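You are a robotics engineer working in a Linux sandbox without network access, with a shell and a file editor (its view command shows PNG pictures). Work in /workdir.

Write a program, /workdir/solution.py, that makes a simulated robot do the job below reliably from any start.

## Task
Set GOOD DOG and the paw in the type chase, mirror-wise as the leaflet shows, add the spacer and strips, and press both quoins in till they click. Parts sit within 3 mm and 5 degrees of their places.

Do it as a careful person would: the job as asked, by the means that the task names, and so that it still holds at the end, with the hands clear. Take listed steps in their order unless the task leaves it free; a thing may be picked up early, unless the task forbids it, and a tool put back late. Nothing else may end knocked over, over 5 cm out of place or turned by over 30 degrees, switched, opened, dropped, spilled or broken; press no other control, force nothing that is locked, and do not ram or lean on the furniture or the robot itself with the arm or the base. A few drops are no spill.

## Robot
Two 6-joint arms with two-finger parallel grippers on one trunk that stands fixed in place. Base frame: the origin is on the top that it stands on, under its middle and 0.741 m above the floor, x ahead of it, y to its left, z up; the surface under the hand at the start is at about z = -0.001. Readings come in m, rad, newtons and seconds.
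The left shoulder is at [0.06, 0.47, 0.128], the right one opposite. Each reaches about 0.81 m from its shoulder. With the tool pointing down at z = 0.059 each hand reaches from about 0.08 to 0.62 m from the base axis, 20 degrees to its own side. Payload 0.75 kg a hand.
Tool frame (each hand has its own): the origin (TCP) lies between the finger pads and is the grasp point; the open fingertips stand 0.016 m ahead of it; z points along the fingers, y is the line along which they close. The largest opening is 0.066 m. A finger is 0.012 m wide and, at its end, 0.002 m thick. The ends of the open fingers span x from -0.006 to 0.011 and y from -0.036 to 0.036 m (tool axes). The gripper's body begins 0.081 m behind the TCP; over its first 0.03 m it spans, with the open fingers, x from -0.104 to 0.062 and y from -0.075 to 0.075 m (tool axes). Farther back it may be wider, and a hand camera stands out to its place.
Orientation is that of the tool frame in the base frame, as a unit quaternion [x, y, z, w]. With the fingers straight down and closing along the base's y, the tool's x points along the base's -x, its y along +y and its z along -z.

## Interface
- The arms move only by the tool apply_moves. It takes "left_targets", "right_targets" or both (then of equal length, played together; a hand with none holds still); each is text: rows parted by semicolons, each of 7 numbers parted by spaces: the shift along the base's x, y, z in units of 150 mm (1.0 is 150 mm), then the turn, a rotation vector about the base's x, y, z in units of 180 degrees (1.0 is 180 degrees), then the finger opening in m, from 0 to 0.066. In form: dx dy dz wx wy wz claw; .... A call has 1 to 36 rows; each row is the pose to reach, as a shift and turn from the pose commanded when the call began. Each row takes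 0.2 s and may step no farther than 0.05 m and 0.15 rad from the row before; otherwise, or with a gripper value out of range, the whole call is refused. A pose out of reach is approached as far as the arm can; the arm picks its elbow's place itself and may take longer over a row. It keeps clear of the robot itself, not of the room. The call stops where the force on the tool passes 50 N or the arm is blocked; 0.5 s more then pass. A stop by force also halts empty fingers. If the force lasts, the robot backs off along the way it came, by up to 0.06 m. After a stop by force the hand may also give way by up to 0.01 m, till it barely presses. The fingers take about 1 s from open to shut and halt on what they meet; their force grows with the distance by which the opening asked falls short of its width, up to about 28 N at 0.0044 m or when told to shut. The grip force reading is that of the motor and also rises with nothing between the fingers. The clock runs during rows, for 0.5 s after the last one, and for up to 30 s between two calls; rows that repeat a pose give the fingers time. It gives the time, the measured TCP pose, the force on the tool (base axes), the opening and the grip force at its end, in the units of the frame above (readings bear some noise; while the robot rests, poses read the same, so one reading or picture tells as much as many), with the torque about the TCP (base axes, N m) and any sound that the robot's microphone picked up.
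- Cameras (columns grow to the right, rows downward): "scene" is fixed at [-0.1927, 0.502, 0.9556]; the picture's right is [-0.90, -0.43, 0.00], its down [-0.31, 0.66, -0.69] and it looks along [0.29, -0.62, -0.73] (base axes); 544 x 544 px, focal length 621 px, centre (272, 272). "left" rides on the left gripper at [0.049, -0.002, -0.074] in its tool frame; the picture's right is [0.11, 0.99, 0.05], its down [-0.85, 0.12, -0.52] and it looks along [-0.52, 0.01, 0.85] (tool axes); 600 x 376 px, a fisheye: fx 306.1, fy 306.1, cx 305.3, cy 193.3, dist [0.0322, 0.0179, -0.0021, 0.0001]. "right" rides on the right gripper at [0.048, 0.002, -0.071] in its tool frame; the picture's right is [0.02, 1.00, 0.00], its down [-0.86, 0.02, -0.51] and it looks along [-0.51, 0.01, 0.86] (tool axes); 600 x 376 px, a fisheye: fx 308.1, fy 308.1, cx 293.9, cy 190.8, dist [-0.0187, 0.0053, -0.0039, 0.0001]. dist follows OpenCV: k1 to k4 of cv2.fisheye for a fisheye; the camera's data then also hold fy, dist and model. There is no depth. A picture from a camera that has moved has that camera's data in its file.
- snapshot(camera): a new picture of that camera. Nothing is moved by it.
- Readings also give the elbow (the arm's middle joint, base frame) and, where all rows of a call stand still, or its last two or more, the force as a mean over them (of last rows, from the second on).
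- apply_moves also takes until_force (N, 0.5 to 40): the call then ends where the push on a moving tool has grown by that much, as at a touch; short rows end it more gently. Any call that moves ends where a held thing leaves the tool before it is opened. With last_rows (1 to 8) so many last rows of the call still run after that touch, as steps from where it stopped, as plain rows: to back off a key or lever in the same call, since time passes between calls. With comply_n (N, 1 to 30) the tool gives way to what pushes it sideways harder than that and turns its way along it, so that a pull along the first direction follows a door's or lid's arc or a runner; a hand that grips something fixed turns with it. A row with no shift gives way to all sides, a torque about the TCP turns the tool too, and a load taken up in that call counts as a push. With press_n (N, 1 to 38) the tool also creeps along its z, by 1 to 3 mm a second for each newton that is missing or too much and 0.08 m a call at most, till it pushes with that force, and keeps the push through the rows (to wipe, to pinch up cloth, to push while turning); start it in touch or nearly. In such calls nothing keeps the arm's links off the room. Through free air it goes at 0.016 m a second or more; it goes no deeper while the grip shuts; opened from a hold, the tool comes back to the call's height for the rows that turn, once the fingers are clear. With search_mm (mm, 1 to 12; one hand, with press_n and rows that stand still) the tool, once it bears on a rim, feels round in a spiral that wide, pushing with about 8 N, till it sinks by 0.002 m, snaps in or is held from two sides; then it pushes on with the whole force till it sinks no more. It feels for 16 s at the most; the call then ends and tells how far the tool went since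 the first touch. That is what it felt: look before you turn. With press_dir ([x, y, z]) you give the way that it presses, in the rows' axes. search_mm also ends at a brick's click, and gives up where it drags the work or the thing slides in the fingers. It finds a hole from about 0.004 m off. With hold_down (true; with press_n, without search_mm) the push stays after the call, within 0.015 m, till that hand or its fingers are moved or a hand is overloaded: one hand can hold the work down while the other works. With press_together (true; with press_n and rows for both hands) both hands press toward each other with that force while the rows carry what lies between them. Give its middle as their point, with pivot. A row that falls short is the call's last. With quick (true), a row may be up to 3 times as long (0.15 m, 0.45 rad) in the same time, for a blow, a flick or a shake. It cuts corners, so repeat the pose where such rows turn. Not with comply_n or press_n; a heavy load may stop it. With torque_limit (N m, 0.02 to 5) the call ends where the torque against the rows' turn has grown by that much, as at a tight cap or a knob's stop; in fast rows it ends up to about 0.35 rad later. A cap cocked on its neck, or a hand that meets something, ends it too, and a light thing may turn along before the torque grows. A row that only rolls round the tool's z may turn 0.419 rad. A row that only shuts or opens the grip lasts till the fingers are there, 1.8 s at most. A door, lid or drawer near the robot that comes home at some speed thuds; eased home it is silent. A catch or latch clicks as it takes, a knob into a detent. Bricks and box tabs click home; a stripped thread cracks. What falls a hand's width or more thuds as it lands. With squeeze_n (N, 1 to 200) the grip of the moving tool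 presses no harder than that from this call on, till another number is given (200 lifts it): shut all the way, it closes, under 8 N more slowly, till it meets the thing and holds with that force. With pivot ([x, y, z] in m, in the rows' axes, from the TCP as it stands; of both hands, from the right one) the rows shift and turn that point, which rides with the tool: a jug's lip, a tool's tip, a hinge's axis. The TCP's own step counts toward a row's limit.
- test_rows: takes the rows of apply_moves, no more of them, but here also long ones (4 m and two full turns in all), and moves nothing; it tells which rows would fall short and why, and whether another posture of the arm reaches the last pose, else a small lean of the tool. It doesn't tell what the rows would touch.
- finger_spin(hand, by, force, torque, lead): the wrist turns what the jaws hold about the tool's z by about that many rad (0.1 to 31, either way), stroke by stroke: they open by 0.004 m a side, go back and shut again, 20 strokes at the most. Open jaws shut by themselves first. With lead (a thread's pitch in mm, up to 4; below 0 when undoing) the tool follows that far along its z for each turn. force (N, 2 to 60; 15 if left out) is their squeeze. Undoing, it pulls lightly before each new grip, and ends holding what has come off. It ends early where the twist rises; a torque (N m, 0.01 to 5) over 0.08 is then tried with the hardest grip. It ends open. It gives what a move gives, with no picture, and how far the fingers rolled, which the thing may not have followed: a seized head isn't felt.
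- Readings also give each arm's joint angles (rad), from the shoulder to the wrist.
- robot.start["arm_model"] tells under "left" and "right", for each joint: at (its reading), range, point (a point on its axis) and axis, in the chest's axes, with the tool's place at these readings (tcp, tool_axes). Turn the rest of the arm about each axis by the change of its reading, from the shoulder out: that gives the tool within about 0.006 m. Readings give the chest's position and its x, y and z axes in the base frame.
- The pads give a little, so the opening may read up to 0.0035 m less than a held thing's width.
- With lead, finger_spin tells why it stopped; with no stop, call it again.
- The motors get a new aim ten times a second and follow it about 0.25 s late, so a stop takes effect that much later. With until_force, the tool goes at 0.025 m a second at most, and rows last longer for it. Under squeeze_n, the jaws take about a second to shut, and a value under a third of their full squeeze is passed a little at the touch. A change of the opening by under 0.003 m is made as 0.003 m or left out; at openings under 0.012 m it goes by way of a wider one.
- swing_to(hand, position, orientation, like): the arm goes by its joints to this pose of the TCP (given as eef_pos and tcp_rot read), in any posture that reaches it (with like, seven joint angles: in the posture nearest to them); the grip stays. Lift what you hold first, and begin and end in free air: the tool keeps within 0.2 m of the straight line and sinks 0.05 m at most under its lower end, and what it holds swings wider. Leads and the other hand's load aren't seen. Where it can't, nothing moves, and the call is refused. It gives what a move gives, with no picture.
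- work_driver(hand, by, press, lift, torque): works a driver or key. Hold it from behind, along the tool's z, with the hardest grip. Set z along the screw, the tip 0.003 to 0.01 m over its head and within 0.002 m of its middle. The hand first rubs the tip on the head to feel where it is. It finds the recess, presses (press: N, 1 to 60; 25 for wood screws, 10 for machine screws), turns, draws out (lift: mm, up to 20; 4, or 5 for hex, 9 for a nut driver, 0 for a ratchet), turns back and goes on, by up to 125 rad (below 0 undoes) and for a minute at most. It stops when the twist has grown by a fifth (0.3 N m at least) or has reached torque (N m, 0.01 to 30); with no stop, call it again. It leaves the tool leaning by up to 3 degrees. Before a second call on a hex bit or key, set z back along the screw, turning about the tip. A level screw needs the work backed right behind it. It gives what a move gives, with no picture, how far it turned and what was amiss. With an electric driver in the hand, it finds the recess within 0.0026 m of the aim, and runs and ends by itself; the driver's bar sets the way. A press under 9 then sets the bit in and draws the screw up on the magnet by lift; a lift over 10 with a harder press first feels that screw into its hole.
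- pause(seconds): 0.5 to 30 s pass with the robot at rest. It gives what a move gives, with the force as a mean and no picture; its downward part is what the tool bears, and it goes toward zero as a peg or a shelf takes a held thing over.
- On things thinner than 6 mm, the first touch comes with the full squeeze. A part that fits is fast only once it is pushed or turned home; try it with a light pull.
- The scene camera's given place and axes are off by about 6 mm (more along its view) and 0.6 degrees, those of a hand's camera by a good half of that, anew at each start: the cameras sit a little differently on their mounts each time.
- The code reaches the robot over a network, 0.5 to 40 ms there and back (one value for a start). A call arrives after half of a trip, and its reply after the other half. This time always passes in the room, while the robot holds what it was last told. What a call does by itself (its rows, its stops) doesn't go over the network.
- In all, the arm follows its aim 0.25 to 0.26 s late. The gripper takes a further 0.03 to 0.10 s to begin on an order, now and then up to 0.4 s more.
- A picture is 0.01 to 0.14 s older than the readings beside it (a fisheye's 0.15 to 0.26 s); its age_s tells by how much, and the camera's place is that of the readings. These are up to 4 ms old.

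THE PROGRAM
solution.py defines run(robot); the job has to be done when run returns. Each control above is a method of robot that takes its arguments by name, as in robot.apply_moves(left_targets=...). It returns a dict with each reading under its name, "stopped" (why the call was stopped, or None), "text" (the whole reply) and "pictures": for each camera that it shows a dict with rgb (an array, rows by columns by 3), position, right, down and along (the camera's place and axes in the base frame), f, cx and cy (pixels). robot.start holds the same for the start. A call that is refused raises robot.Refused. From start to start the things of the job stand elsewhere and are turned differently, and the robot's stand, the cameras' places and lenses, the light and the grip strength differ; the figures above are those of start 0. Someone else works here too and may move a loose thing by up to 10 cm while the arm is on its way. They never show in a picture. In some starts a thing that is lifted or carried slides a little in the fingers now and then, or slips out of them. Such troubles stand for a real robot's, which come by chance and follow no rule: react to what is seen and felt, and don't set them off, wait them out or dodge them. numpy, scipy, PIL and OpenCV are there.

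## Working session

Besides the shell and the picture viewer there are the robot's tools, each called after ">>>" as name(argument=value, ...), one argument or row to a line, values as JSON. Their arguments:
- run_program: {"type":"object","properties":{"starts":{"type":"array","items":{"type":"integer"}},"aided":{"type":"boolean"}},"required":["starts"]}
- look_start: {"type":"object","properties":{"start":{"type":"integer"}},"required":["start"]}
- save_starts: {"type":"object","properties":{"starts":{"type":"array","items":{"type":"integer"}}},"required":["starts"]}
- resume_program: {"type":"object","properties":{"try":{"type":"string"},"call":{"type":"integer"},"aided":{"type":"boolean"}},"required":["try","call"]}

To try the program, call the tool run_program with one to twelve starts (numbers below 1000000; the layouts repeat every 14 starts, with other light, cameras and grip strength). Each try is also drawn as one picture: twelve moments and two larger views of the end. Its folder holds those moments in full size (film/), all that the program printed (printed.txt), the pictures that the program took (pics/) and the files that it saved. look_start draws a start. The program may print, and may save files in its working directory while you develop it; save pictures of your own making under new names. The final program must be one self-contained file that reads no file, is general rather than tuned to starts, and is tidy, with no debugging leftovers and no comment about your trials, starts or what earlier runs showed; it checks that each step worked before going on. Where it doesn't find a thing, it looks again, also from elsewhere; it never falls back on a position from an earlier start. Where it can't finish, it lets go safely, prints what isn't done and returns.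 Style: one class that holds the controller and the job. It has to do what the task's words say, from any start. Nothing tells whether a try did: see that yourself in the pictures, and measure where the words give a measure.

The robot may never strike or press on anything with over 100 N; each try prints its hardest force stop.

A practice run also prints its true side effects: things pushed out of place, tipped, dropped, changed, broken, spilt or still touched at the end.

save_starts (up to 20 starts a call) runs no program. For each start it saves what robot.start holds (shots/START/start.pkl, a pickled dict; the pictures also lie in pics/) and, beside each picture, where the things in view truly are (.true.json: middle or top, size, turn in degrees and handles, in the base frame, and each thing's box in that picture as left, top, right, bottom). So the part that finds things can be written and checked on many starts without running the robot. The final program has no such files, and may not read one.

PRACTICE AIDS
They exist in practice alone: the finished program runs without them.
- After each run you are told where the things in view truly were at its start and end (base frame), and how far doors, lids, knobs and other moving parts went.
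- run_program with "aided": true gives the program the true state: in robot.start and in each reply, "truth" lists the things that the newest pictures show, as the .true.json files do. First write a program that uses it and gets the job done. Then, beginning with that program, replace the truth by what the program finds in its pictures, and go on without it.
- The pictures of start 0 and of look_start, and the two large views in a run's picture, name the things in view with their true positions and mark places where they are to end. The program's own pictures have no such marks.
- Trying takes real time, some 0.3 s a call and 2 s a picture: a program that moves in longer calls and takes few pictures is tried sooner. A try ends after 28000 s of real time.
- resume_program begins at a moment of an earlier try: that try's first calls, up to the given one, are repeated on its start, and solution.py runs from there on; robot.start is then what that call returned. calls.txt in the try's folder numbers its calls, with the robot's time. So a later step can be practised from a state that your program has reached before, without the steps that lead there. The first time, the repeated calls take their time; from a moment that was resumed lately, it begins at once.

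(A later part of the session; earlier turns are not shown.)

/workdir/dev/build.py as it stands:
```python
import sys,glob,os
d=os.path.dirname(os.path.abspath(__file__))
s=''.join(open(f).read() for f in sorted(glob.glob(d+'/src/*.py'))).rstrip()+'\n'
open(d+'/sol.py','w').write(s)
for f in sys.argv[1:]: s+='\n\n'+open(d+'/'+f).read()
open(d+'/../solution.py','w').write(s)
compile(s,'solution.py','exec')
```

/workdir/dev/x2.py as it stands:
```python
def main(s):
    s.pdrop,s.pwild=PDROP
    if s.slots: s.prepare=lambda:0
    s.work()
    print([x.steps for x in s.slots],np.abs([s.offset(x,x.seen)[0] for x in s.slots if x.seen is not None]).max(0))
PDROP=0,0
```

>>> run_program(
  starts=[215,216,217,218,219,220,221,222,223,224,225,226],
  aided=true,
)

```text
start 215: the program ran to its end; ended at 970 s after 496 calls; force stops 0; side effects: none; picture: runs/033_start215/film.png
truly, at the start (base frame, m): letter d block middle [0.114, -0.323, 0.003], turned -84.0 degrees; letter o block middle [0.202, -0.149, 0.003], turned 15.0 degrees; letter o block middle [0.155, -0.275, 0.003], turned 111.0 degrees; letter g block middle [0.272, -0.054, 0.003], turned -82.0 degrees; paw type block middle [0.169, -0.203, 0.003], turned 115.0 degrees; letter g block middle [0.321, -0.055, 0.003], turned -150.0 degrees; letter o block middle [0.283, -0.002, 0.003], turned -98.0 degrees; letter d block middle [0.248, -0.438, 0.003], turned -8.0 degrees; blue line spacer middle [0.351, 0.042, 0.001], turned -102.0 degrees; short wooden strip middle [0.234, -0.297, 0.001], turned -131.0 degrees; long wooden strip middle [0.416, 0.042, 0.001], turned -59.0 degrees; short quoin middle [0.408, -0.27, 0.003], turned -118.0 degrees; long quoin middle [0.402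, -0.393, 0.003], turned -70.0 degrees; carousel pole middle [0.282, 0.528, 0.054], turned -96.0 degrees; carousel pole middle [0.286, 0.564, 0.054], turned -96.0 degrees; carousel pole middle [0.246, 0.532, 0.054], turned -96.0 degrees
truly, at the end (base frame, m): letter d block middle [0.333, -0.119, 0.009], turned -96.0 degrees; letter o block middle [0.33, -0.142, 0.009], turned 84.0 degrees; letter o block middle [0.291, -0.165, 0.009], turned 84.0 degrees; letter g block middle [0.294, -0.141, 0.009], turned -96.0 degrees; paw type block middle [0.297, -0.117, 0.009], turned -96.0 degrees; letter g block middle [0.325, -0.19, 0.009], turned -96.0 degrees; letter o block middle [0.328, -0.166, 0.009], turned -96.0 degrees; letter d block middle [0.289, -0.187, 0.009], turned -96.0 degrees; blue line spacer middle [0.311, -0.153, 0.006], turned -96.0 degrees; short wooden strip middle [0.305, -0.206, 0.006], turned 174.0 degrees; long wooden strip middle [0.273, -0.156, 0.006], turned 84.0 degrees; short quoin middle [0.303, -0.22, 0.009], turned -96.0 degrees; long quoin middle [0.259, -0.151, 0.009], turned -96.0 degrees; carousel pole middle [0.282, 0.528, 0.054], turned -96.0 degrees; carousel pole middle [0.286, 0.564, 0.054], turned -96.0 degrees; carousel pole middle [0.246, 0.532, 0.054], turned -96.0 degrees
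The forme is set and both quoins have clicked.
[2, 2, 2, 2, 2, 2, 2, 2, 3, 2, 3, 2, 2] [0.86 0.43 0.  ]
real 877 cpu 65 looks 104

start 216: the program ran to its end; ended at 930 s after 480 calls; force stops 0; side effects: none; picture: runs/033_start216/film.png
truly, at the start (base frame, m): letter d block middle [0.16, -0.34, 0.011], turned -63.0 degrees; letter o block middle [0.186, -0.091, 0.011], turned 6.0 degrees; letter o block middle [0.273, -0.26, 0.011], turned 104.0 degrees; letter g block middle [0.074, -0.046, 0.011], turned -102.0 degrees; paw type block middle [0.114, -0.167, 0.011], turned 96.0 degrees; letter g block middle [0.164, 0.018, 0.011], turned -174.0 degrees; letter o block middle [0.232, 0.001, 0.011], turned -63.0 degrees; letter d block middle [0.284, -0.394, 0.011], turned 3.0 degrees; blue line spacer middle [0.338, 0.021, 0.008], turned -98.0 degrees; short wooden strip middle [0.224, -0.271, 0.008], turned -86.0 degrees; long wooden strip middle [0.427, 0.018, 0.008], turned -93.0 degrees; short quoin middle [0.387, -0.247, 0.01], turned -80.0 degrees; long quoin middle [0.378, -0.421, 0.01], turned -78.0 degrees; leaflet middle [0.578, 0.396, 0.123], turned -89.0 degrees; carousel ceiling middle [0.402, 0.58, 0.014], turned -89.0 degrees; carousel deck middle [0.304, 0.394, 0.09], turned -89.0 degrees
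truly, at the end (base frame, m): letter d block middle [0.305, -0.17, 0.017], turned -89.0 degrees; letter o block middle [0.345, -0.143, 0.017], turned -89.0 degrees; letter o block middle [0.345, -0.115, 0.017], turned 91.0 degrees; letter g block middle [0.305, -0.119, 0.017], turned -89.0 degrees; paw type block middle [0.304, -0.093, 0.017], turned -89.0 degrees; letter g block middle [0.345, -0.169, 0.017], turned -89.0 degrees; letter o block middle [0.305, -0.145, 0.017], turned -89.0 degrees; letter d block middle [0.344, -0.09, 0.017], turned -89.0 degrees; blue line spacer middle [0.325, -0.13, 0.014], turned -89.0 degrees; short wooden strip middle [0.325, -0.189, 0.014], turned 1.0 degrees; long wooden strip middle [0.284, -0.138, 0.014], turned -89.0 degrees; short quoin middle [0.325, -0.205, 0.017], turned -90.0 degrees; long quoin middle [0.268, -0.134, 0.017], turned -89.0 degrees; leaflet middle [0.578, 0.396, 0.123], turned -89.0 degrees; carousel ceiling middle [0.402, 0.58, 0.014], turned -89.0 degrees; carousel deck middle [0.304, 0.394, 0.09], turned -89.0 degrees
The forme is set and both quoins have clicked.
[2, 2, 2, 2, 2, 2, 2, 2, 2, 2, 2, 2, 2] [1.12 0.61 0.  ]
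real 822 cpu 40 looks 100

start 217: the program ran to its end; ended at 850 s after 447 calls; force stops 0; side effects: none; picture: runs/033_start217/film.png
truly, at the start (base frame, m): letter d block middle [0.04, -0.311, 0.001], turned -61.0 degrees; letter o block middle [0.19, -0.138, 0.001], turned 10.0 degrees; letter o block middle [0.192, -0.263, 0.001], turned 49.0 degrees; letter g block middle [0.116, -0.061, 0.001], turned -125.0 degrees; paw type block middle [0.165, -0.314, 0.001], turned 127.0 degrees; letter g block middle [0.276, 0.082, 0.001], turned -175.0 degrees; letter o block middle [0.168, -0.055, 0.001], turned -71.0 degrees; letter d block middle [0.356, -0.337, 0.001], turned 34.0 degrees; blue line spacer middle [0.333, -0.006, -0.002], turned -102.0 degrees; short wooden strip middle [0.317, -0.328, -0.002], turned -102.0 degrees; long wooden strip middle [0.396, -0.051, -0.002], turned -124.0 degrees; short quoin middle [0.383, -0.264, 0.001], turned -97.0 degrees; long quoin middle [0.311, -0.429, 0.001], turned -120.0 degrees; carousel pole middle [0.286, 0.517, 0.052], turned -97.0 degrees; carousel pole middle [0.29, 0.553, 0.052], turned -97.0 degrees; carousel pole middle [0.249, 0.521, 0.052], turned -97.0 degrees
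truly, at the end (base frame, m): letter d block middle [0.282, -0.198, 0.007], turned -97.0 degrees; letter o block middle [0.323, -0.154, 0.007], turned -97.0 degrees; letter o block middle [0.32, -0.178, 0.007], turned 83.0 degrees; letter g block middle [0.317, -0.201, 0.007], turned -97.0 degrees; paw type block middle [0.29, -0.13, 0.007], turned -97.0 degrees; letter g block middle [0.288, -0.153, 0.007], turned -97.0 degrees; letter o block middle [0.285, -0.176, 0.007], turned -97.0 degrees; letter d block middle [0.326, -0.132, 0.007], turned -97.0 degrees; blue line spacer middle [0.304, -0.165, 0.004], turned -97.0 degrees; short wooden strip middle [0.298, -0.217, 0.004], turned -7.0 degrees; long wooden strip middle [0.267, -0.167, 0.004], turned -97.0 degrees; short quoin middle [0.296, -0.231, 0.006], turned -97.0 degrees; long quoin middle [0.254, -0.162, 0.006], turned -97.0 degrees; carousel pole middle [0.286, 0.517, 0.052], turned -97.0 degrees; carousel pole middle [0.29, 0.553, 0.052], turned -97.0 degrees; carousel pole middle [0.249, 0.521, 0.052], turned -97.0 degrees
The forme is set and both quoins have clicked.
[2, 2, 2, 2, 2, 2, 2, 2, 2, 2, 2, 2, 2] [0.98 0.48 0.  ]
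real 791 cpu 40 looks 91

start 218: the program ran to its end; ended at 853 s after 442 calls; force stops 0; side effects: none; picture: runs/033_start218/film.png
truly, at the start (base frame, m): letter d block middle [0.204, -0.325, 0.003], turned -114.0 degrees; letter o block middle [0.172, -0.137, 0.003], turned -30.0 degrees; letter o block middle [0.112, -0.241, 0.003], turned 64.0 degrees; letter g block middle [0.237, 0.048, 0.003], turned -75.0 degrees; paw type block middle [0.157, -0.195, 0.003], turned 81.0 degrees; letter g block middle [0.155, 0.009, 0.003], turned 175.0 degrees; letter o block middle [0.187, -0.053, 0.003], turned -79.0 degrees; letter d block middle [0.166, -0.388, 0.003], turned -17.0 degrees; blue line spacer middle [0.382, 0.021, -0.001], turned -68.0 degrees; short wooden strip middle [0.246, -0.336, -0.001], turned -96.0 degrees; long wooden strip middle [0.379, -0.122, -0.001], turned -79.0 degrees; short quoin middle [0.375, -0.305, 0.002], turned -88.0 degrees; long quoin middle [0.335, -0.452, 0.002], turned -74.0 degrees; carousel pole middle [0.325, 0.51, 0.053], turned -101.0 degrees; carousel pole middle [0.332, 0.547, 0.053], turned -101.0 degrees; carousel pole middle [0.288, 0.517, 0.053], turned -101.0 degrees
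truly, at the end (base frame, m): letter d block middle [0.327, -0.136, 0.009], turned -101.0 degrees; letter o block middle [0.323, -0.16, 0.009], turned -101.0 degrees; letter o block middle [0.28, -0.18, 0.009], turned 79.0 degrees; letter g block middle [0.285, -0.156, 0.009], turned -101.0 degrees; paw type block middle [0.29, -0.131, 0.009], turned -101.0 degrees; letter g block middle [0.314, -0.21, 0.009], turned -101.0 degrees; letter o block middle [0.318, -0.185, 0.009], turned -101.0 degrees; letter d block middle [0.276, -0.204, 0.009], turned -101.0 degrees; blue line spacer middle [0.302, -0.17, 0.005], turned -101.0 degrees; short wooden strip middle [0.291, -0.225, 0.005], turned -10.0 degrees; long wooden strip middle [0.262, -0.17, 0.005], turned -101.0 degrees; short quoin middle [0.288, -0.24, 0.008], turned -100.0 degrees; long quoin middle [0.248, -0.163, 0.008], turned -101.0 degrees; carousel pole middle [0.325, 0.51, 0.053], turned -101.0 degrees; carousel pole middle [0.332, 0.547, 0.053], turned -101.0 degrees; carousel pole middle [0.288, 0.517, 0.053], turned -101.0 degrees
The forme is set and both quoins have clicked.
[2, 2, 2, 2, 2, 2, 2, 2, 2, 2, 2, 2, 2] [0.92 0.36 0.  ]
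real 765 cpu 40 looks 93

start 219: the program ran to its end; ended at 877 s after 451 calls; force stops 0; side effects: none; picture: runs/033_start219/film.png
truly, at the start (base frame, m): letter d block middle [0.211, -0.271, 0.012], turned -97.0 degrees; letter o block middle [0.272, 0.005, 0.012], turned 37.0 degrees; letter o block middle [0.2, -0.186, 0.012], turned 60.0 degrees; letter g block middle [0.147, 0.019, 0.012], turned -87.0 degrees; paw type block middle [0.136, -0.21, 0.012], turned 124.0 degrees; letter g block middle [0.267, 0.077, 0.012], turned -169.0 degrees; letter o block middle [0.212, 0.013, 0.012], turned -62.0 degrees; letter d block middle [0.277, -0.283, 0.012], turned 28.0 degrees; blue line spacer middle [0.341, 0.062, 0.009], turned -74.0 degrees; short wooden strip middle [0.352, -0.282, 0.009], turned -117.0 degrees; long wooden strip middle [0.406, 0.084, 0.009], turned -85.0 degrees; short quoin middle [0.414, -0.281, 0.012], turned -119.0 degrees; long quoin middle [0.427, -0.349, 0.012], turned -49.0 degrees; leaflet middle [0.59, 0.422, 0.131], turned -88.0 degrees; carousel deck middle [0.317, 0.414, 0.091], turned -88.0 degrees; carousel pole middle [0.225, 0.561, 0.06], turned -88.0 degrees
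truly, at the end (base frame, m): letter d block middle [0.329, -0.15, 0.019], turned -88.0 degrees; letter o block middle [0.367, -0.093, 0.019], turned 92.0 degrees; letter o block middle [0.368, -0.121, 0.019], turned 92.0 degrees; letter g block middle [0.327, -0.098, 0.019], turned -88.0 degrees; paw type block middle [0.326, -0.071, 0.019], turned -88.0 degrees; letter g block middle [0.369, -0.148, 0.019], turned -88.0 degrees; letter o block middle [0.328, -0.124, 0.019], turned -88.0 degrees; letter d block middle [0.367, -0.068, 0.019], turned -88.0 degrees; blue line spacer middle [0.348, -0.109, 0.015], turned -88.0 degrees; short wooden strip middle [0.349, -0.169, 0.015], turned -178.0 degrees; long wooden strip middle [0.306, -0.118, 0.015], turned -88.0 degrees; short quoin middle [0.349, -0.185, 0.018], turned -88.0 degrees; long quoin middle [0.29, -0.114, 0.018], turned -88.0 degrees; leaflet middle [0.59, 0.422, 0.131], turned -88.0 degrees; carousel deck middle [0.317, 0.414, 0.091], turned -88.0 degrees; carousel pole middle [0.225, 0.561, 0.06], turned -88.0 degrees
The forme is set and both quoins have clicked.
[2, 2, 2, 2, 2, 2, 2, 2, 2, 2, 2, 2, 2] [0.88 0.51 0.  ]
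real 777 cpu 39 looks 94

start 220: the program ran to its end; ended at 876 s after 444 calls; force stops 0; side effects: none; picture: runs/033_start220/film.png
truly, at the start (base frame, m): letter d block middle [0.128, -0.314, 0.001], turned -106.0 degrees; letter o block middle [0.257, -0.117, 0.001], turned -22.0 degrees; letter o block middle [0.197, -0.271, 0.001], turned 89.0 degrees; letter g block middle [0.332, 0.053, 0.001], turned -83.0 degrees; paw type block middle [0.155, -0.247, 0.001], turned 105.0 degrees; letter g block middle [0.226, -0.041, 0.001], turned -166.0 degrees; letter o block middle [0.18, -0.114, 0.001], turned -81.0 degrees; letter d block middle [0.318, -0.421, 0.001], turned 12.0 degrees; blue line spacer middle [0.384, -0.036, -0.002], turned -86.0 degrees; short wooden strip middle [0.384, -0.4, -0.002], turned -114.0 degrees; long wooden strip middle [0.448, -0.041, -0.002], turned -115.0 degrees; short quoin middle [0.368, -0.317, 0.001], turned -122.0 degrees; long quoin middle [0.286, -0.488, 0.001], turned -107.0 degrees; carousel pole middle [0.326, 0.49, 0.053], turned -97.0 degrees; carousel pole middle [0.33, 0.527, 0.053], turned -97.0 degrees; carousel pole middle [0.289, 0.494, 0.053], turned -97.0 degrees
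truly, at the end (base frame, m): letter d block middle [0.326, -0.225, 0.007], turned -97.0 degrees; letter o block middle [0.367, -0.18, 0.007], turned -97.0 degrees; letter o block middle [0.364, -0.204, 0.007], turned 83.0 degrees; letter g block middle [0.332, -0.179, 0.007], turned -97.0 degrees; paw type block middle [0.334, -0.156, 0.007], turned -97.0 degrees; letter g block middle [0.362, -0.228, 0.007], turned -97.0 degrees; letter o block middle [0.329, -0.202, 0.007], turned -97.0 degrees; letter d block middle [0.37, -0.158, 0.007], turned -97.0 degrees; blue line spacer middle [0.348, -0.191, 0.004], turned -97.0 degrees; short wooden strip middle [0.342, -0.243, 0.004], turned -7.0 degrees; long wooden strip middle [0.311, -0.194, 0.004], turned -97.0 degrees; short quoin middle [0.34, -0.257, 0.006], turned -97.0 degrees; long quoin middle [0.297, -0.188, 0.006], turned 83.0 degrees; carousel pole middle [0.326, 0.49, 0.053], turned -97.0 degrees; carousel pole middle [0.33, 0.527, 0.053], turned -97.0 degrees; carousel pole middle [0.289, 0.494, 0.053], turned -97.0 degrees
The forme is set and both quoins have clicked.
[2, 2, 2, 2, 2, 2, 2, 2, 2, 2, 2, 2, 3] [0.99 0.54 0.  ]
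real 784 cpu 45 looks 88

start 221: the program ran to its end; ended at 864 s after 445 calls; force stops 0; side effects: none; picture: runs/033_start221/film.png
truly, at the start (base frame, m): letter d block middle [0.068, -0.242, 0.005], turned -66.0 degrees; letter o block middle [0.405, -0.112, 0.005], turned -27.0 degrees; letter o block middle [0.216, -0.299, 0.005], turned 61.0 degrees; letter g block middle [0.185, 0.055, 0.005], turned -89.0 degrees; paw type block middle [0.128, -0.268, 0.005], turned 93.0 degrees; letter g block middle [0.283, 0.083, 0.005], turned 177.0 degrees; letter o block middle [0.146, -0.124, 0.005], turned -116.0 degrees; letter d block middle [0.182, -0.361, 0.005], turned 1.0 degrees; blue line spacer middle [0.356, 0.07, 0.002], turned -97.0 degrees; short wooden strip middle [0.356, -0.272, 0.002], turned -112.0 degrees; long wooden strip middle [0.467, 0.049, 0.002], turned -115.0 degrees; short quoin middle [0.413, -0.26, 0.004], turned -90.0 degrees; long quoin middle [0.381, -0.37, 0.004], turned -69.0 degrees; carousel deck middle [0.347, 0.399, 0.084], turned -93.0 degrees; carousel pole middle [0.268, 0.552, 0.053], turned -93.0 degrees; carousel pole middle [0.27, 0.588, 0.053], turned -93.0 degrees
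truly, at the end (base frame, m): letter d block middle [0.314, -0.164, 0.011], turned -93.0 degrees; letter o block middle [0.356, -0.113, 0.011], turned -93.0 degrees; letter o block middle [0.315, -0.139, 0.011], turned 87.0 degrees; letter g block middle [0.317, -0.114, 0.011], turned -93.0 degrees; paw type block middle [0.318, -0.088, 0.011], turned -93.0 degrees; letter g block middle [0.353, -0.165, 0.011], turned -93.0 degrees; letter o block middle [0.354, -0.139, 0.011], turned -93.0 degrees; letter d block middle [0.357, -0.088, 0.011], turned -93.0 degrees; blue line spacer middle [0.335, -0.126, 0.008], turned -93.0 degrees; short wooden strip middle [0.332, -0.184, 0.008], turned 177.0 degrees; long wooden strip middle [0.295, -0.131, 0.008], turned -93.0 degrees; short quoin middle [0.331, -0.199, 0.011], turned -93.0 degrees; long quoin middle [0.28, -0.126, 0.011], turned -93.0 degrees; carousel deck middle [0.347, 0.399, 0.084], turned -93.0 degrees; carousel pole middle [0.268, 0.552, 0.053], turned -93.0 degrees; carousel pole middle [0.27, 0.588, 0.053], turned -93.0 degrees
The forme is set and both quoins have clicked.
[2, 2, 2, 2, 2, 2, 2, 2, 2, 2, 2, 2, 2] [0.9  0.49 0.  ]
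real 789 cpu 40 looks 95

start 222: the program ran to its end; ended at 832 s after 436 calls; force stops 0; side effects: none; picture: runs/033_start222/film.png
truly, at the start (base frame, m): letter d block middle [0.083, -0.274, 0.01], turned -104.0 degrees; letter o block middle [0.27, -0.026, 0.01], turned -34.0 degrees; letter o block middle [0.148, -0.174, 0.01], turned 78.0 degrees; letter g block middle [0.079, -0.064, 0.01], turned -116.0 degrees; paw type block middle [0.28, -0.341, 0.01], turned 86.0 degrees; letter g block middle [0.239, 0.077, 0.01], turned 166.0 degrees; letter o block middle [0.172, -0.021, 0.01], turned -73.0 degrees; letter d block middle [0.236, -0.268, 0.01], turned -8.0 degrees; blue line spacer middle [0.357, 0.003, 0.007], turned -108.0 degrees; short wooden strip middle [0.338, -0.316, 0.007], turned -113.0 degrees; long wooden strip middle [0.416, 0.034, 0.007], turned -89.0 degrees; short quoin middle [0.388, -0.345, 0.01], turned -70.0 degrees; long quoin middle [0.361, -0.452, 0.01], turned -123.0 degrees; carousel pole middle [0.283, 0.528, 0.058], turned -95.0 degrees; carousel pole middle [0.286, 0.563, 0.058], turned -95.0 degrees; carousel pole middle [0.247, 0.531, 0.058], turned -95.0 degrees
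truly, at the end (base frame, m): letter d block middle [0.306, -0.19, 0.017], turned -95.0 degrees; letter o block middle [0.35, -0.139, 0.017], turned -95.0 degrees; letter o block middle [0.348, -0.166, 0.017], turned 85.0 degrees; letter g block middle [0.31, -0.139, 0.017], turned -95.0 degrees; paw type block middle [0.313, -0.113, 0.017], turned -95.0 degrees; letter g block middle [0.346, -0.192, 0.017], turned -95.0 degrees; letter o block middle [0.308, -0.165, 0.017], turned -95.0 degrees; letter d block middle [0.352, -0.114, 0.017], turned -95.0 degrees; blue line spacer middle [0.329, -0.152, 0.013], turned -95.0 degrees; short wooden strip middle [0.324, -0.211, 0.013], turned 175.0 degrees; long wooden strip middle [0.288, -0.156, 0.013], turned -95.0 degrees; short quoin middle [0.323, -0.227, 0.016], turned -94.0 degrees; long quoin middle [0.273, -0.151, 0.016], turned -95.0 degrees; carousel pole middle [0.283, 0.528, 0.058], turned -95.0 degrees; carousel pole middle [0.286, 0.563, 0.058], turned -95.0 degrees; carousel pole middle [0.247, 0.531, 0.058], turned -95.0 degrees
The forme is set and both quoins have clicked.
[2, 2, 2, 3, 2, 2, 2, 2, 2, 2, 2, 2, 2] [1.26 0.74 0.  ]
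real 762 cpu 39 looks 92

start 223: the program ran to its end; ended at 849 s after 433 calls; force stops 0; side effects: none; picture: runs/033_start223/film.png
truly, at the start (base frame, m): letter d block middle [0.195, -0.327, 0.005], turned -92.0 degrees; letter o block middle [0.164, -0.089, 0.005], turned 13.0 degrees; letter o block middle [0.162, -0.239, 0.005], turned 123.0 degrees; letter g block middle [0.216, 0.077, 0.005], turned -84.0 degrees; paw type block middle [0.227, -0.245, 0.005], turned 64.0 degrees; letter g block middle [0.198, 0.03, 0.005], turned 170.0 degrees; letter o block middle [0.188, -0.037, 0.005], turned -100.0 degrees; letter d block middle [0.276, -0.389, 0.005], turned 23.0 degrees; blue line spacer middle [0.359, 0.041, 0.002], turned -75.0 degrees; short wooden strip middle [0.424, -0.336, 0.002], turned -72.0 degrees; long wooden strip middle [0.414, -0.074, 0.002], turned -103.0 degrees; short quoin middle [0.395, -0.241, 0.004], turned -81.0 degrees; long quoin middle [0.379, -0.414, 0.004], turned -60.0 degrees; carousel deck middle [0.328, 0.391, 0.087], turned -90.0 degrees; carousel pole middle [0.242, 0.54, 0.055], turned -90.0 degrees; carousel ceiling middle [0.429, 0.576, 0.008], turned -90.0 degrees
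truly, at the end (base frame, m): letter d block middle [0.36, -0.093, 0.011], turned -90.0 degrees; letter o block middle [0.36, -0.118, 0.011], turned -90.0 degrees; letter o block middle [0.32, -0.147, 0.011], turned 90.0 degrees; letter g block middle [0.32, -0.121, 0.011], turned -90.0 degrees; paw type block middle [0.32, -0.095, 0.011], turned -90.0 degrees; letter g block middle [0.36, -0.172, 0.011], turned -90.0 degrees; letter o block middle [0.36, -0.146, 0.011], turned -90.0 degrees; letter d block middle [0.32, -0.173, 0.011], turned -90.0 degrees; blue line spacer middle [0.34, -0.133, 0.008], turned -90.0 degrees; short wooden strip middle [0.34, -0.192, 0.008], turned 0.0 degrees; long wooden strip middle [0.299, -0.14, 0.008], turned 90.0 degrees; short quoin middle [0.339, -0.208, 0.011], turned -90.0 degrees; long quoin middle [0.283, -0.136, 0.011], turned -91.0 degrees; carousel deck middle [0.328, 0.391, 0.087], turned -90.0 degrees; carousel pole middle [0.242, 0.54, 0.055], turned -90.0 degrees; carousel ceiling middle [0.429, 0.576, 0.008], turned -90.0 degrees
The forme is set and both quoins have clicked.
[2, 2, 2, 2, 2, 2, 2, 2, 2, 2, 2, 2, 2] [1.21 0.75 0.  ]
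real 759 cpu 40 looks 92

start 224: the program ran to its end; ended at 850 s after 443 calls; force stops 0; side effects: none; picture: runs/033_start224/film.png
truly, at the start (base frame, m): letter d block middle [0.051, -0.312, 0.011], turned -123.0 degrees; letter o block middle [0.186, -0.051, 0.011], turned 4.0 degrees; letter o block middle [0.133, -0.235, 0.011], turned 125.0 degrees; letter g block middle [0.165, 0.053, 0.011], turned -81.0 degrees; paw type block middle [0.085, -0.152, 0.011], turned 91.0 degrees; letter g block middle [0.233, 0.0, 0.011], turned -164.0 degrees; letter o block middle [0.109, -0.053, 0.011], turned -102.0 degrees; letter d block middle [0.232, -0.398, 0.011], turned -2.0 degrees; blue line spacer middle [0.334, 0.039, 0.008], turned -100.0 degrees; short wooden strip middle [0.196, -0.267, 0.008], turned -66.0 degrees; long wooden strip middle [0.39, 0.029, 0.008], turned -82.0 degrees; short quoin middle [0.391, -0.221, 0.011], turned -68.0 degrees; long quoin middle [0.31, -0.426, 0.011], turned -102.0 degrees; carousel deck middle [0.322, 0.398, 0.093], turned -93.0 degrees; carousel ceiling middle [0.431, 0.577, 0.015], turned -93.0 degrees; carousel pole middle [0.243, 0.55, 0.061], turned -93.0 degrees
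truly, at the end (base frame, m): letter d block middle [0.287, -0.165, 0.018], turned -93.0 degrees; letter o block middle [0.329, -0.113, 0.018], turned -93.0 degrees; letter o block middle [0.328, -0.14, 0.018], turned 87.0 degrees; letter g block middle [0.29, -0.114, 0.018], turned -93.0 degrees; paw type block middle [0.291, -0.088, 0.018], turned -93.0 degrees; letter g block middle [0.327, -0.166, 0.018], turned -93.0 degrees; letter o block middle [0.289, -0.14, 0.018], turned -93.0 degrees; letter d block middle [0.331, -0.089, 0.018], turned -93.0 degrees; blue line spacer middle [0.309, -0.127, 0.014], turned -93.0 degrees; short wooden strip middle [0.306, -0.185, 0.014], turned -3.0 degrees; long wooden strip middle [0.268, -0.132, 0.014], turned -93.0 degrees; short quoin middle [0.305, -0.2, 0.017], turned -93.0 degrees; long quoin middle [0.253, -0.127, 0.017], turned -93.0 degrees; carousel deck middle [0.322, 0.398, 0.093], turned -93.0 degrees; carousel ceiling middle [0.431, 0.577, 0.015], turned -93.0 degrees; carousel pole middle [0.243, 0.55, 0.061], turned -93.0 degrees
The forme is set and both quoins have clicked.
[2, 2, 2, 2, 2, 2, 2, 2, 2, 2, 2, 2, 2] [1.05 0.46 0.  ]
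real 798 cpu 39 looks 94

start 225: the program ran to its end; ended at 852 s after 440 calls; force stops 0; side effects: none; picture: runs/033_start225/film.png
truly, at the start (base frame, m): letter d block middle [0.206, -0.358, 0.008], turned -94.0 degrees; letter o block middle [0.183, -0.137, 0.008], turned -20.0 degrees; letter o block middle [0.197, -0.227, 0.008], turned 80.0 degrees; letter g block middle [0.145, 0.076, 0.008], turned -116.0 degrees; paw type block middle [0.147, -0.252, 0.008], turned 102.0 degrees; letter g block middle [0.261, 0.034, 0.008], turned -145.0 degrees; letter o block middle [0.139, -0.079, 0.008], turned -104.0 degrees; letter d block middle [0.393, -0.335, 0.008], turned -6.0 degrees; blue line spacer middle [0.344, 0.059, 0.005], turned -112.0 degrees; short wooden strip middle [0.331, -0.331, 0.005], turned -68.0 degrees; long wooden strip middle [0.423, 0.024, 0.005], turned -108.0 degrees; short quoin middle [0.407, -0.293, 0.007], turned -101.0 degrees; long quoin middle [0.407, -0.419, 0.007], turned -91.0 degrees; carousel pole middle [0.246, 0.54, 0.059], turned -91.0 degrees; carousel deck middle [0.33, 0.391, 0.091], turned -91.0 degrees; carousel ceiling middle [0.433, 0.574, 0.012], turned -91.0 degrees
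truly, at the end (base frame, m): letter d block middle [0.318, -0.172, 0.014], turned -91.0 degrees; letter o block middle [0.356, -0.121, 0.014], turned -91.0 degrees; letter o block middle [0.356, -0.147, 0.014], turned 89.0 degrees; letter g block middle [0.318, -0.123, 0.014], turned -91.0 degrees; paw type block middle [0.319, -0.098, 0.014], turned -91.0 degrees; letter g block middle [0.356, -0.171, 0.014], turned -91.0 degrees; letter o block middle [0.318, -0.148, 0.014], turned -91.0 degrees; letter d block middle [0.357, -0.097, 0.014], turned -91.0 degrees; blue line spacer middle [0.337, -0.134, 0.011], turned -91.0 degrees; short wooden strip middle [0.336, -0.19, 0.011], turned -1.0 degrees; long wooden strip middle [0.298, -0.141, 0.011], turned -91.0 degrees; short quoin middle [0.336, -0.205, 0.013], turned -90.0 degrees; long quoin middle [0.283, -0.136, 0.013], turned -91.0 degrees; carousel pole middle [0.246, 0.54, 0.059], turned -91.0 degrees; carousel deck middle [0.33, 0.391, 0.091], turned -91.0 degrees; carousel ceiling middle [0.433, 0.574, 0.012], turned -91.0 degrees
The forme is set and both quoins have clicked.
[2, 2, 2, 2, 2, 2, 2, 2, 2, 2, 2, 2, 2] [0.92 0.55 0.  ]
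real 783 cpu 39 looks 93

start 226: the program ran to its end; ended at 848 s after 441 calls; force stops 0; side effects: none; picture: runs/033_start226/film.png
truly, at the start (base frame, m): letter d block middle [0.213, -0.42, 0.006], turned -99.0 degrees; letter o block middle [0.416, -0.047, 0.006], turned -9.0 degrees; letter o block middle [0.229, -0.225, 0.006], turned 115.0 degrees; letter g block middle [0.218, 0.044, 0.006], turned -117.0 degrees; paw type block middle [0.14, -0.276, 0.006], turned 110.0 degrees; letter g block middle [0.334, 0.057, 0.006], turned 177.0 degrees; letter o block middle [0.32, -0.035, 0.006], turned -83.0 degrees; letter d block middle [0.347, -0.438, 0.006], turned -27.0 degrees; blue line spacer middle [0.493, -0.124, 0.002], turned -79.0 degrees; short wooden strip middle [0.239, -0.313, 0.002], turned -76.0 degrees; long wooden strip middle [0.495, 0.01, 0.002], turned -112.0 degrees; short quoin middle [0.472, -0.235, 0.005], turned -92.0 degrees; long quoin middle [0.464, -0.29, 0.005], turned -57.0 degrees; red card dog middle [0.3, 0.131, 0.007], turned -90.0 degrees; green card dog middle [0.252, 0.134, 0.007], turned -90.0 degrees; blue card dog middle [0.348, 0.131, 0.007], turned 83.0 degrees
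truly, at the end (base frame, m): letter d block middle [0.346, -0.213, 0.012], turned -94.0 degrees; letter o block middle [0.347, -0.187, 0.012], turned -94.0 degrees; letter o block middle [0.39, -0.16, 0.012], turned 86.0 degrees; letter g block middle [0.349, -0.16, 0.012], turned -94.0 degrees; paw type block middle [0.351, -0.134, 0.012], turned -94.0 degrees; letter g block middle [0.386, -0.215, 0.012], turned -94.0 degrees; letter o block middle [0.388, -0.188, 0.012], turned -94.0 degrees; letter d block middle [0.392, -0.134, 0.012], turned -94.0 degrees; blue line spacer middle [0.369, -0.174, 0.009], turned -94.0 degrees; short wooden strip middle [0.365, -0.234, 0.009], turned -4.0 degrees; long wooden strip middle [0.327, -0.178, 0.009], turned -94.0 degrees; short quoin middle [0.363, -0.25, 0.012], turned -94.0 degrees; long quoin middle [0.311, -0.173, 0.012], turned -94.0 degrees; carousel pole middle [0.312, 0.505, 0.054], turned -94.0 degrees; carousel pole middle [0.276, 0.507, 0.054], turned -94.0 degrees; carousel pole middle [0.315, 0.541, 0.054], turned -94.0 degrees
The forme is set and both quoins have clicked.
[2, 2, 2, 2, 2, 2, 2, 2, 2, 2, 2, 2, 2] [1.14 0.5  0.  ]
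real 761 cpu 39 looks 91
```

```bash
cd /workdir/dev; cp -r src src_033; for s in 215 216 217 218 219 220 221 222 223 224 225 226; do echo "== $s"; python3 tr.py 033_start$s; done; cat seg.sh
```

```text
== 215
287 meas confirm D None
289 plan D: t25 y170 c4 A25; t25 y169 c2 A25
312/69 TRACE D  [ 154 -102    4] up[0 0 1] 0.77 | true [ 156 -102    3] 0
372 plan long strip: t14 y122 c41 A14; t20 y123 c31 A20
398/84 TRACE long strip  [ 154 -100    3] up[0 0 1] 0.80 | true [ 157 -100    1] 0
== 216
46 meas confirm D None
244 TEXT ["right hand out of reach, approached as far as the arm can: row 4 (row 4: the arm would meet the robot's
244 mv pick.settle [1.1 0.1 2.7] w39.0 FAILED
449 meas inspect spacer None
451 meas inspect spacer None
473 meas inspect spacer None
475 meas inspect spacer None
== 217

== 218
48 meas confirm D None
== 219
406 meas inspect spacer None
408 meas inspect spacer None
== 220
389 plan long quoin: t18 y74 c21 A18; t18 y74 c20 A18
411/80 TRACE long quoin  [155 -98  -2] up[0 0 1] 0.83 | true [ 162 -102    1] 0
== 221

== 222
135 TEXT ["right hand out of reach, approached as far as the arm can: row 2 (row 2: the arm would meet the robot's
135 mv pick.settle [ 1.8 -0.8  9.4] w39.0 FAILED
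== 223

== 224

== 225
199 meas confirm paw None
== 226

#!/bin/bash
# seg.sh RUN from to
awk -F'[[/]' -v a=$2 -v b=$3 '$2>=a && $2<=b' /workdir/runs/*$1/trace.txt | sed -E 's/ [0-9]+s\]/]/; s/ +/ /g' | cut -c1-${4:-110}
```

```bash
cd /workdir/dev; ./seg.sh 033_start215 280 300 150; echo; ./seg.sh 033_start215 368 378 150; echo; ./seg.sh 033_start220 385 395 150; echo;  ./seg.sh 033_start222 126 146 250; echo; ./seg.sh 033_start216 238 250 250; echo;  ./seg.sh 033_start225 194 212 150
```

```text
[280/61] mv push.settle [0.3 0.4 0.2] w65.7 
[281/61] mv push.settle [-0.1 0.5 1.5] w65.7 
[282/61] mv push [ 0.2 -1.6 -1.2] w66.1 
[283/61] mv push [ 0.1 0.3 -0.5] w65.7 
[284/61] mv look_at.travel [ 0.4 -0.2 -0.9] w65.7 
[285/62] chase inspect 0.3 0.1 0.3 -0.1 0.1 -0.1
[285/62] meas inspect D ('0.71/0.79', '0.1 -0.2 -0.0 -0.0 0.0 -0.2')
[285/62] meas inspect O ('0.82/0.76', '0.2 -0.1 -0.0 -0.0 0.0 0.6')
[285/62] meas inspect O ('0.86/0.77', '-0.1 -0.1 -0.1 -0.0 -0.0 -0.6')
[285/62] meas inspect G ('0.85/0.91', '-0.1 -0.1 -0.1 -0.0 0.1 -0.4')
[285/62] meas inspect spacer ('0.81/0.56', '-0.2 0.1 -0.0 0.0 -0.0 0.0')
[285/62] meas inspect paw ('0.79/0.89', '0.0 -0.0 -0.0 0.0 -0.0 -0.1')
[285/62] meas inspect G ('0.87/0.83', '0.1 0.0 -0.1 0.0 -0.0 0.8')
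[285/62] meas inspect O ('0.87/0.94', '0.6 0.1 -0.1 0.0 0.1 0.2')
[285/62] STEP D 1 None
[285/62] plan D [ 245. -437. 4.] cost 0.0 tilt 0 yaw 86 clear 16 spare 14 
[286/62] mv approach.travel [ 1.4 -0.4 1.4] w65.7 
[287/63] meas confirm D None
[288/63] mv look_at.travel [ 0.4 -1.1 1.9] w65.7 
[289/64] plan D [ 209. -511. 4.] cost 11.5 tilt 25 yaw 170 clear 4 spare 14 ASIDE 25
[291/64] mv approach.travel [-0.5 -0.3 0.7] w65.7 
[292/65] meas confirm D ('0.80/1.00', '-0.5 -0.9 -2.5 0.1 0.7 -1.0')
[292/65] plan D [ 208. -511. 2.] cost 11.5 tilt 25 yaw 169 clear 2 spare 8 ASIDE 25
[293/65] mv pick.settle [-0.2 -0.7 -0.4] w32.7 
[294/65] mv pick.settle [0.1 0.2 0.3] w32.7 
[296/65] mv pick [-0.8 -0.2 -0.3] w25.5 
[299/65] mv put_aside.travel [-0.7 -0.1 -0.8] w25.5 
[300/65] mv put_aside.settle [-0.3 -0.4 -0.3] w25.5 

[368/78] mv push.settle [ 0.7 0. -0.4] w65.7 
[369/78] mv push [-0.3 -1.7 -0.3] w66.1 
[370/78] mv push [ 0.7 -0.3 -0. ] w65.7 
[371/78] mv look_at.travel [0.1 0. 1.1] w65.7 
[372/79] chase inspect 0.3 -0.0 0.3 -0.1 0.1 -0.1
[372/79] meas inspect D ('0.68/0.76', '-0.2 -0.2 -0.0 -0.0 0.0 0.4')
[372/79] meas inspect O ('0.81/0.76', '-0.1 -0.1 -0.0 -0.0 0.0 -0.7')
[372/79] meas inspect O ('0.86/0.76', '-0.1 -0.0 -0.1 -0.0 -0.0 -1.5')
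[372/79] meas inspect G ('0.87/0.76', '-0.1 0.0 -0.1 -0.0 -0.0 0.3')
[372/79] meas inspect spacer ('0.96/0.42', '0.1 -0.1 -0.0 0.0 -0.0 0.1')
[372/79] meas inspect paw ('0.82/0.89', '-0.1 -0.1 -0.0 0.0 -0.0 -0.1')
[372/79] meas inspect G ('0.88/0.83', '-0.1 -0.1 -0.1 -0.0 -0.0 0.1')
[372/79] meas inspect O ('0.87/0.86', '0.0 -0.1 -0.1 0.0 -0.0 -0.1')
[372/79] meas inspect D ('0.87/0.83', '-0.1 0.0 -0.1 0.0 -0.0 -0.6')
[372/79] meas inspect short strip ('0.77/0.76', '-0.1 0.1 -0.1 0.0 -0.0 0.1')
[372/79] STEP long strip 1 None
[372/79] plan long strip [413. 42. 2.] cost 9.2 tilt 14 yaw 122 clear 41 spare 14 ASIDE 14
[373/79] mv approach.travel [-0.1 -0.8 -0.6] w65.7 
[374/80] meas confirm long strip ('0.78/0.89', '1.0 -0.7 0.0 0.2 -0.4 0.7')
[374/80] plan long strip [413. 44. 2.] cost 9.2 tilt 20 yaw 123 clear 31 spare 14 ASIDE 20
[375/80] mv pick.settle [-1. -1.1 -2.2] w27.0 
[376/80] mv pick.settle [ 0.6 -0.7 -0.2] w27.0 
[377/80] mv pick.settle [-1.3 -0.3 -1.5] w27.0 
[378/80] mv pick.settle [ 0.9 -0.8 -2. ] w27.0 

[385/74] TEXT ['heard: snap']
[387/74] mv press [-0.3 0.6 -0. ] w17.1 
[388/74] mv look_at.travel [-0.4 0.7 0.7] w66.1 
[389/75] chase inspect 0.0 -0.3 0.2 0.0 -0.2 0.1
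[389/75] meas inspect D ('0.74/0.81', '-0.1 0.0 -0.0 0.0 -0.0 0.6')
[389/75] meas inspect O ('0.81/0.85', '0.0 0.0 0.0 -0.0 0.0 -0.3')
[389/75] meas inspect O ('0.84/0.85', '-0.0 0.1 -0.0 -0.0 -0.0 0.4')
[389/75] meas inspect G ('0.88/0.85', '-0.0 0.0 -0.1 -0.0 -0.0 0.3')
[389/75] meas inspect spacer ('0.97/0.42', '-0.2 -0.0 -0.0 0.0 -0.0 -0.0')
[389/75] meas inspect paw ('0.83/0.89', '-0.0 0.0 -0.1 0.0 -0.0 -0.4')
[389/75] meas inspect G ('0.86/0.83', '-0.0 -0.0 -0.1 0.0 -0.0 0.4')
[389/75] meas inspect O ('0.87/0.87', '-0.1 -0.1 -0.0 0.0 0.0 -0.0')
[389/75] meas inspect D ('0.87/0.81', '-0.1 0.1 -0.1 0.0 -0.0 -1.3')
[389/75] meas inspect short strip ('0.67/0.49', '0.2 0.1 0.0 -0.0 -0.0 0.5')
[389/75] meas inspect long strip ('0.74/0.45', '-0.1 -0.0 -0.1 0.0 -0.0 -0.2')
[389/75] meas inspect short quoin ('0.96/1.00', '0.1 0.3 0.0 -0.0 -0.0 0.0')
[389/75] STEP long quoin 1 None
[389/75] plan long quoin [ 283. -484. 1.] cost 8.1 tilt 18 yaw 74 clear 21 spare 14 ASIDE 18
[390/75] mv approach.travel [-0.2 -0.3 0.4] w66.1 
[391/76] meas confirm long quoin ('0.92/1.00', '-0.3 0.2 -0.6 0.7 -0.0 -0.4')
[391/76] plan long quoin [ 283. -484. 0.] cost 8.1 tilt 18 yaw 74 clear 20 spare 14 ASIDE 18
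[392/76] mv pick.settle [ 0.2 -0.6 -0.7] w27.0 
[393/76] mv pick.settle [-0.1 0. 0.2] w27.0 
[395/76] mv pick [ 0.1 -0.5 -0.7] w11.9 

[126/35] mv push.settle [1.1 0.3 0.4] w65.9 
[127/35] mv push.settle [-0.5 0.5 0.4] w65.9 
[128/35] mv push [ 1. -2.2 -0.8] w65.9 
[129/35] mv push [ 0.8 0.4 -0.5] w65.9 
[130/35] mv look_at.travel [0.4 0.3 0.9] w65.9 
[131/36] chase inspect -0.2 -0.0 0.3 0.1 -0.2 0.0
[131/36] meas inspect D ('0.72/0.82', '0.1 0.1 -0.1 -0.0 -0.0 -0.0')
[131/36] meas inspect O ('0.71/0.90', '0.2 -0.0 -0.1 0.0 -0.0 0.2')
[131/36] meas inspect O ('0.80/1.00', '0.6 -0.2 -0.2 0.0 0.1 0.0')
[131/36] STEP G 1 None
[131/36] plan G [ 83. -65. 8.] cost 0.3 tilt 6 yaw 155 clear 14 spare 14 
[132/36] mv approach.travel [ 0.5 -0.9 0.1] w65.9 
[133/37] meas confirm G ('0.89/1.00', '0.6 -0.9 -1.7 -0.1 -0.2 -0.8')
[133/37] plan G [ 82. -65. 7.] cost 0.3 tilt 6 yaw 154 clear 14 spare 14 
[134/37] mv pick.settle [ 0.4 -0.5 0.2] w39.0 
[135/37] TEXT ["right hand out of reach, approached as far as the arm can: row 2 (row 2: the arm would meet the robot's body; short by 0.004 m and 0.0 rad)"]
[135/37] mv pick.settle [ 1.8 -0.8 9.4] w39.0 FAILED
[137/37] mv let_go [0.8 0.4 0.3] w39.0 
[138/37] mv let_go [0.5 0.5 0.6] w65.9 
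[138/37] STEP G 2 None
[138/37] plan G [242. 78. 8.] cost 0.3 tilt 6 yaw 76 clear 96 spare 14 
[139/37] mv approach.travel [-0.4 0.2 -1. ] w65.9 
[140/38] meas confirm G ('0.81/1.00', '-0.7 -0.1 -0.3 -0.1 -0.2 -0.2')
[140/38] plan G [243. 78. 8.] cost 0.3 tilt 6 yaw 76 clear 95 spare 14 
[141/38] mv pick.settle [-0.7 -0.9 -3.5] w39.0 
[142/38] mv pick.settle [0.4 1.2 2.9] w39.0 
[143/38] mv pick.settle [ 0.4 -0.4 1. ] w39.0 
[144/38] mv pick.settle [-0.1 -0.6 1.1] w39.0 
[146/38] mv pick [-0.9 0. -1.3] w24.2 

[238/52] mv push [ 1.2 -0.1 -0.3] w66.0 
[239/52] mv look_at.travel [1.2 0.4 0.3] w66.0 
[240/53] chase inspect 0.1 0.0 -0.3 0.1 -0.1 -0.1
[240/53] meas inspect D ('0.73/0.74', '-0.1 -0.1 -0.0 0.0 0.0 1.3')
[240/53] meas inspect O ('0.80/0.76', '0.0 -0.0 -0.0 -0.0 -0.0 0.1')
[240/53] meas inspect O ('0.87/0.76', '0.0 -0.1 -0.0 -0.0 0.0 -1.0')
[240/53] meas inspect G ('0.82/0.90', '0.0 -0.0 -0.1 -0.0 0.1 -0.3')
[240/53] meas inspect spacer ('0.89/0.56', '0.1 -0.2 0.0 0.0 -0.0 0.1')
[240/53] meas inspect paw ('0.84/1.00', '0.7 -0.3 -0.1 0.0 0.1 -0.3')
[240/53] STEP G 1 None
[240/53] plan G [ 75. -45. 10.] cost 0.6 tilt 12 yaw 169 clear 11 spare 14 
[241/53] mv approach.travel [ 0.7 0.1 -0.1] w66.0 
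[242/54] meas confirm G ('0.87/1.00', '0.2 -0.3 -0.4 -0.3 -0.0 0.3')
[242/54] plan G [ 74. -45. 10.] cost 0.6 tilt 12 yaw 169 clear 11 spare 14 
[243/54] mv pick.settle [ 0.6 1.3 -0.7] w39.0 
[244/54] TEXT ["right hand out of reach, approached as far as the arm can: row 4 (row 4: the arm would meet the robot's body; short by 0.003 m and 0.0 rad)"]
[244/54] mv pick.settle [1.1 0.1 2.7] w39.0 FAILED
[246/54] mv pick [-0.8 0.6 -0.4] w24.0 
[247/54] mv lay.travel [ 0.3 0.6 -0.6] w24.0 
[248/55] chase lay -0.1 0.5 0.4 -0.1 -0.1 -0.1
[249/55] mv <genexpr>.settle [ 0.2 0.1 -1.3] w24.0 
[250/55] mv <genexpr>.settle [-0.2 0.7 1.2] w24.0 

[194/46] mv push [-2. 1. -0.8] w66.0 
[195/46] mv push [-0.7 -0.5 -0.9] w66.0 
[196/46] mv look_at.travel [-1.1 0.1 0.2] w66.0 
[197/47] chase inspect -0.0 -0.1 0.2 0.1 -0.2 0.0
[197/47] meas inspect D ('0.68/0.75', '-0.0 0.0 -0.0 -0.0 0.1 -0.2')
[197/47] meas inspect O ('0.73/0.77', '0.0 0.0 -0.0 -0.0 0.0 -0.5')
[197/47] meas inspect O ('0.82/0.76', '0.2 -0.0 -0.0 -0.0 0.0 -1.3')
[197/47] meas inspect G ('0.85/0.90', '0.2 -0.0 -0.1 -0.0 0.1 0.9')
[197/47] meas inspect spacer ('0.84/0.87', '0.2 0.0 -0.0 0.0 -0.1 -0.1')
[197/47] STEP paw 1 None
[197/47] plan paw [ 146. -249. 5.] cost 0.0 tilt 0 yaw 103 clear 53 spare 14 
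[198/47] mv approach.travel [ 0.6 -0.9 -0.7] w66.0 
[199/48] meas confirm paw None
[199/48] plan paw [ 91. -178. 5.] cost 0.0 tilt 0 yaw 103 clear 83 spare 14 
[200/48] mv approach.travel [-0.5 -0.5 0.1] w66.0 
[201/49] meas confirm paw ('0.85/1.00', '-0.7 0.3 -0.7 0.2 0.3 0.5')
[201/49] plan paw [ 91. -179. 5.] cost 0.0 tilt 0 yaw 103 clear 84 spare 14 
[202/49] mv pick.settle [-0.3 0.4 0.1] w40.0 
[203/49] mv pick.settle [0.3 0.9 0.1] w40.0 
[205/49] mv pick [ 0.3 0.3 -1.3] w24.8 
[207/49] mv lay.travel [-1.1 0.4 1. ] w24.8 
[208/50] chase lay 0.0 0.1 0.0 0.1 0.1 -0.1
[209/50] mv <genexpr>.settle [ 0.6 -1. 0.2] w24.8 
[210/50] mv <genexpr>.settle [ 0.7 0. -0.1] w24.8 
[211/50] mv <genexpr>.settle [ 0.3 -0.3 0.6] w24.8 
[212/50] mv lay [-0.4 -0.7 -0.6] w24.8 
```

```bash
cd /workdir/dev; sed -i 's/^PDROP=.*/PDROP=0.004,0.25/' x2.py; python3 build.py hook.py x2.py
```

```text
(no output)
```

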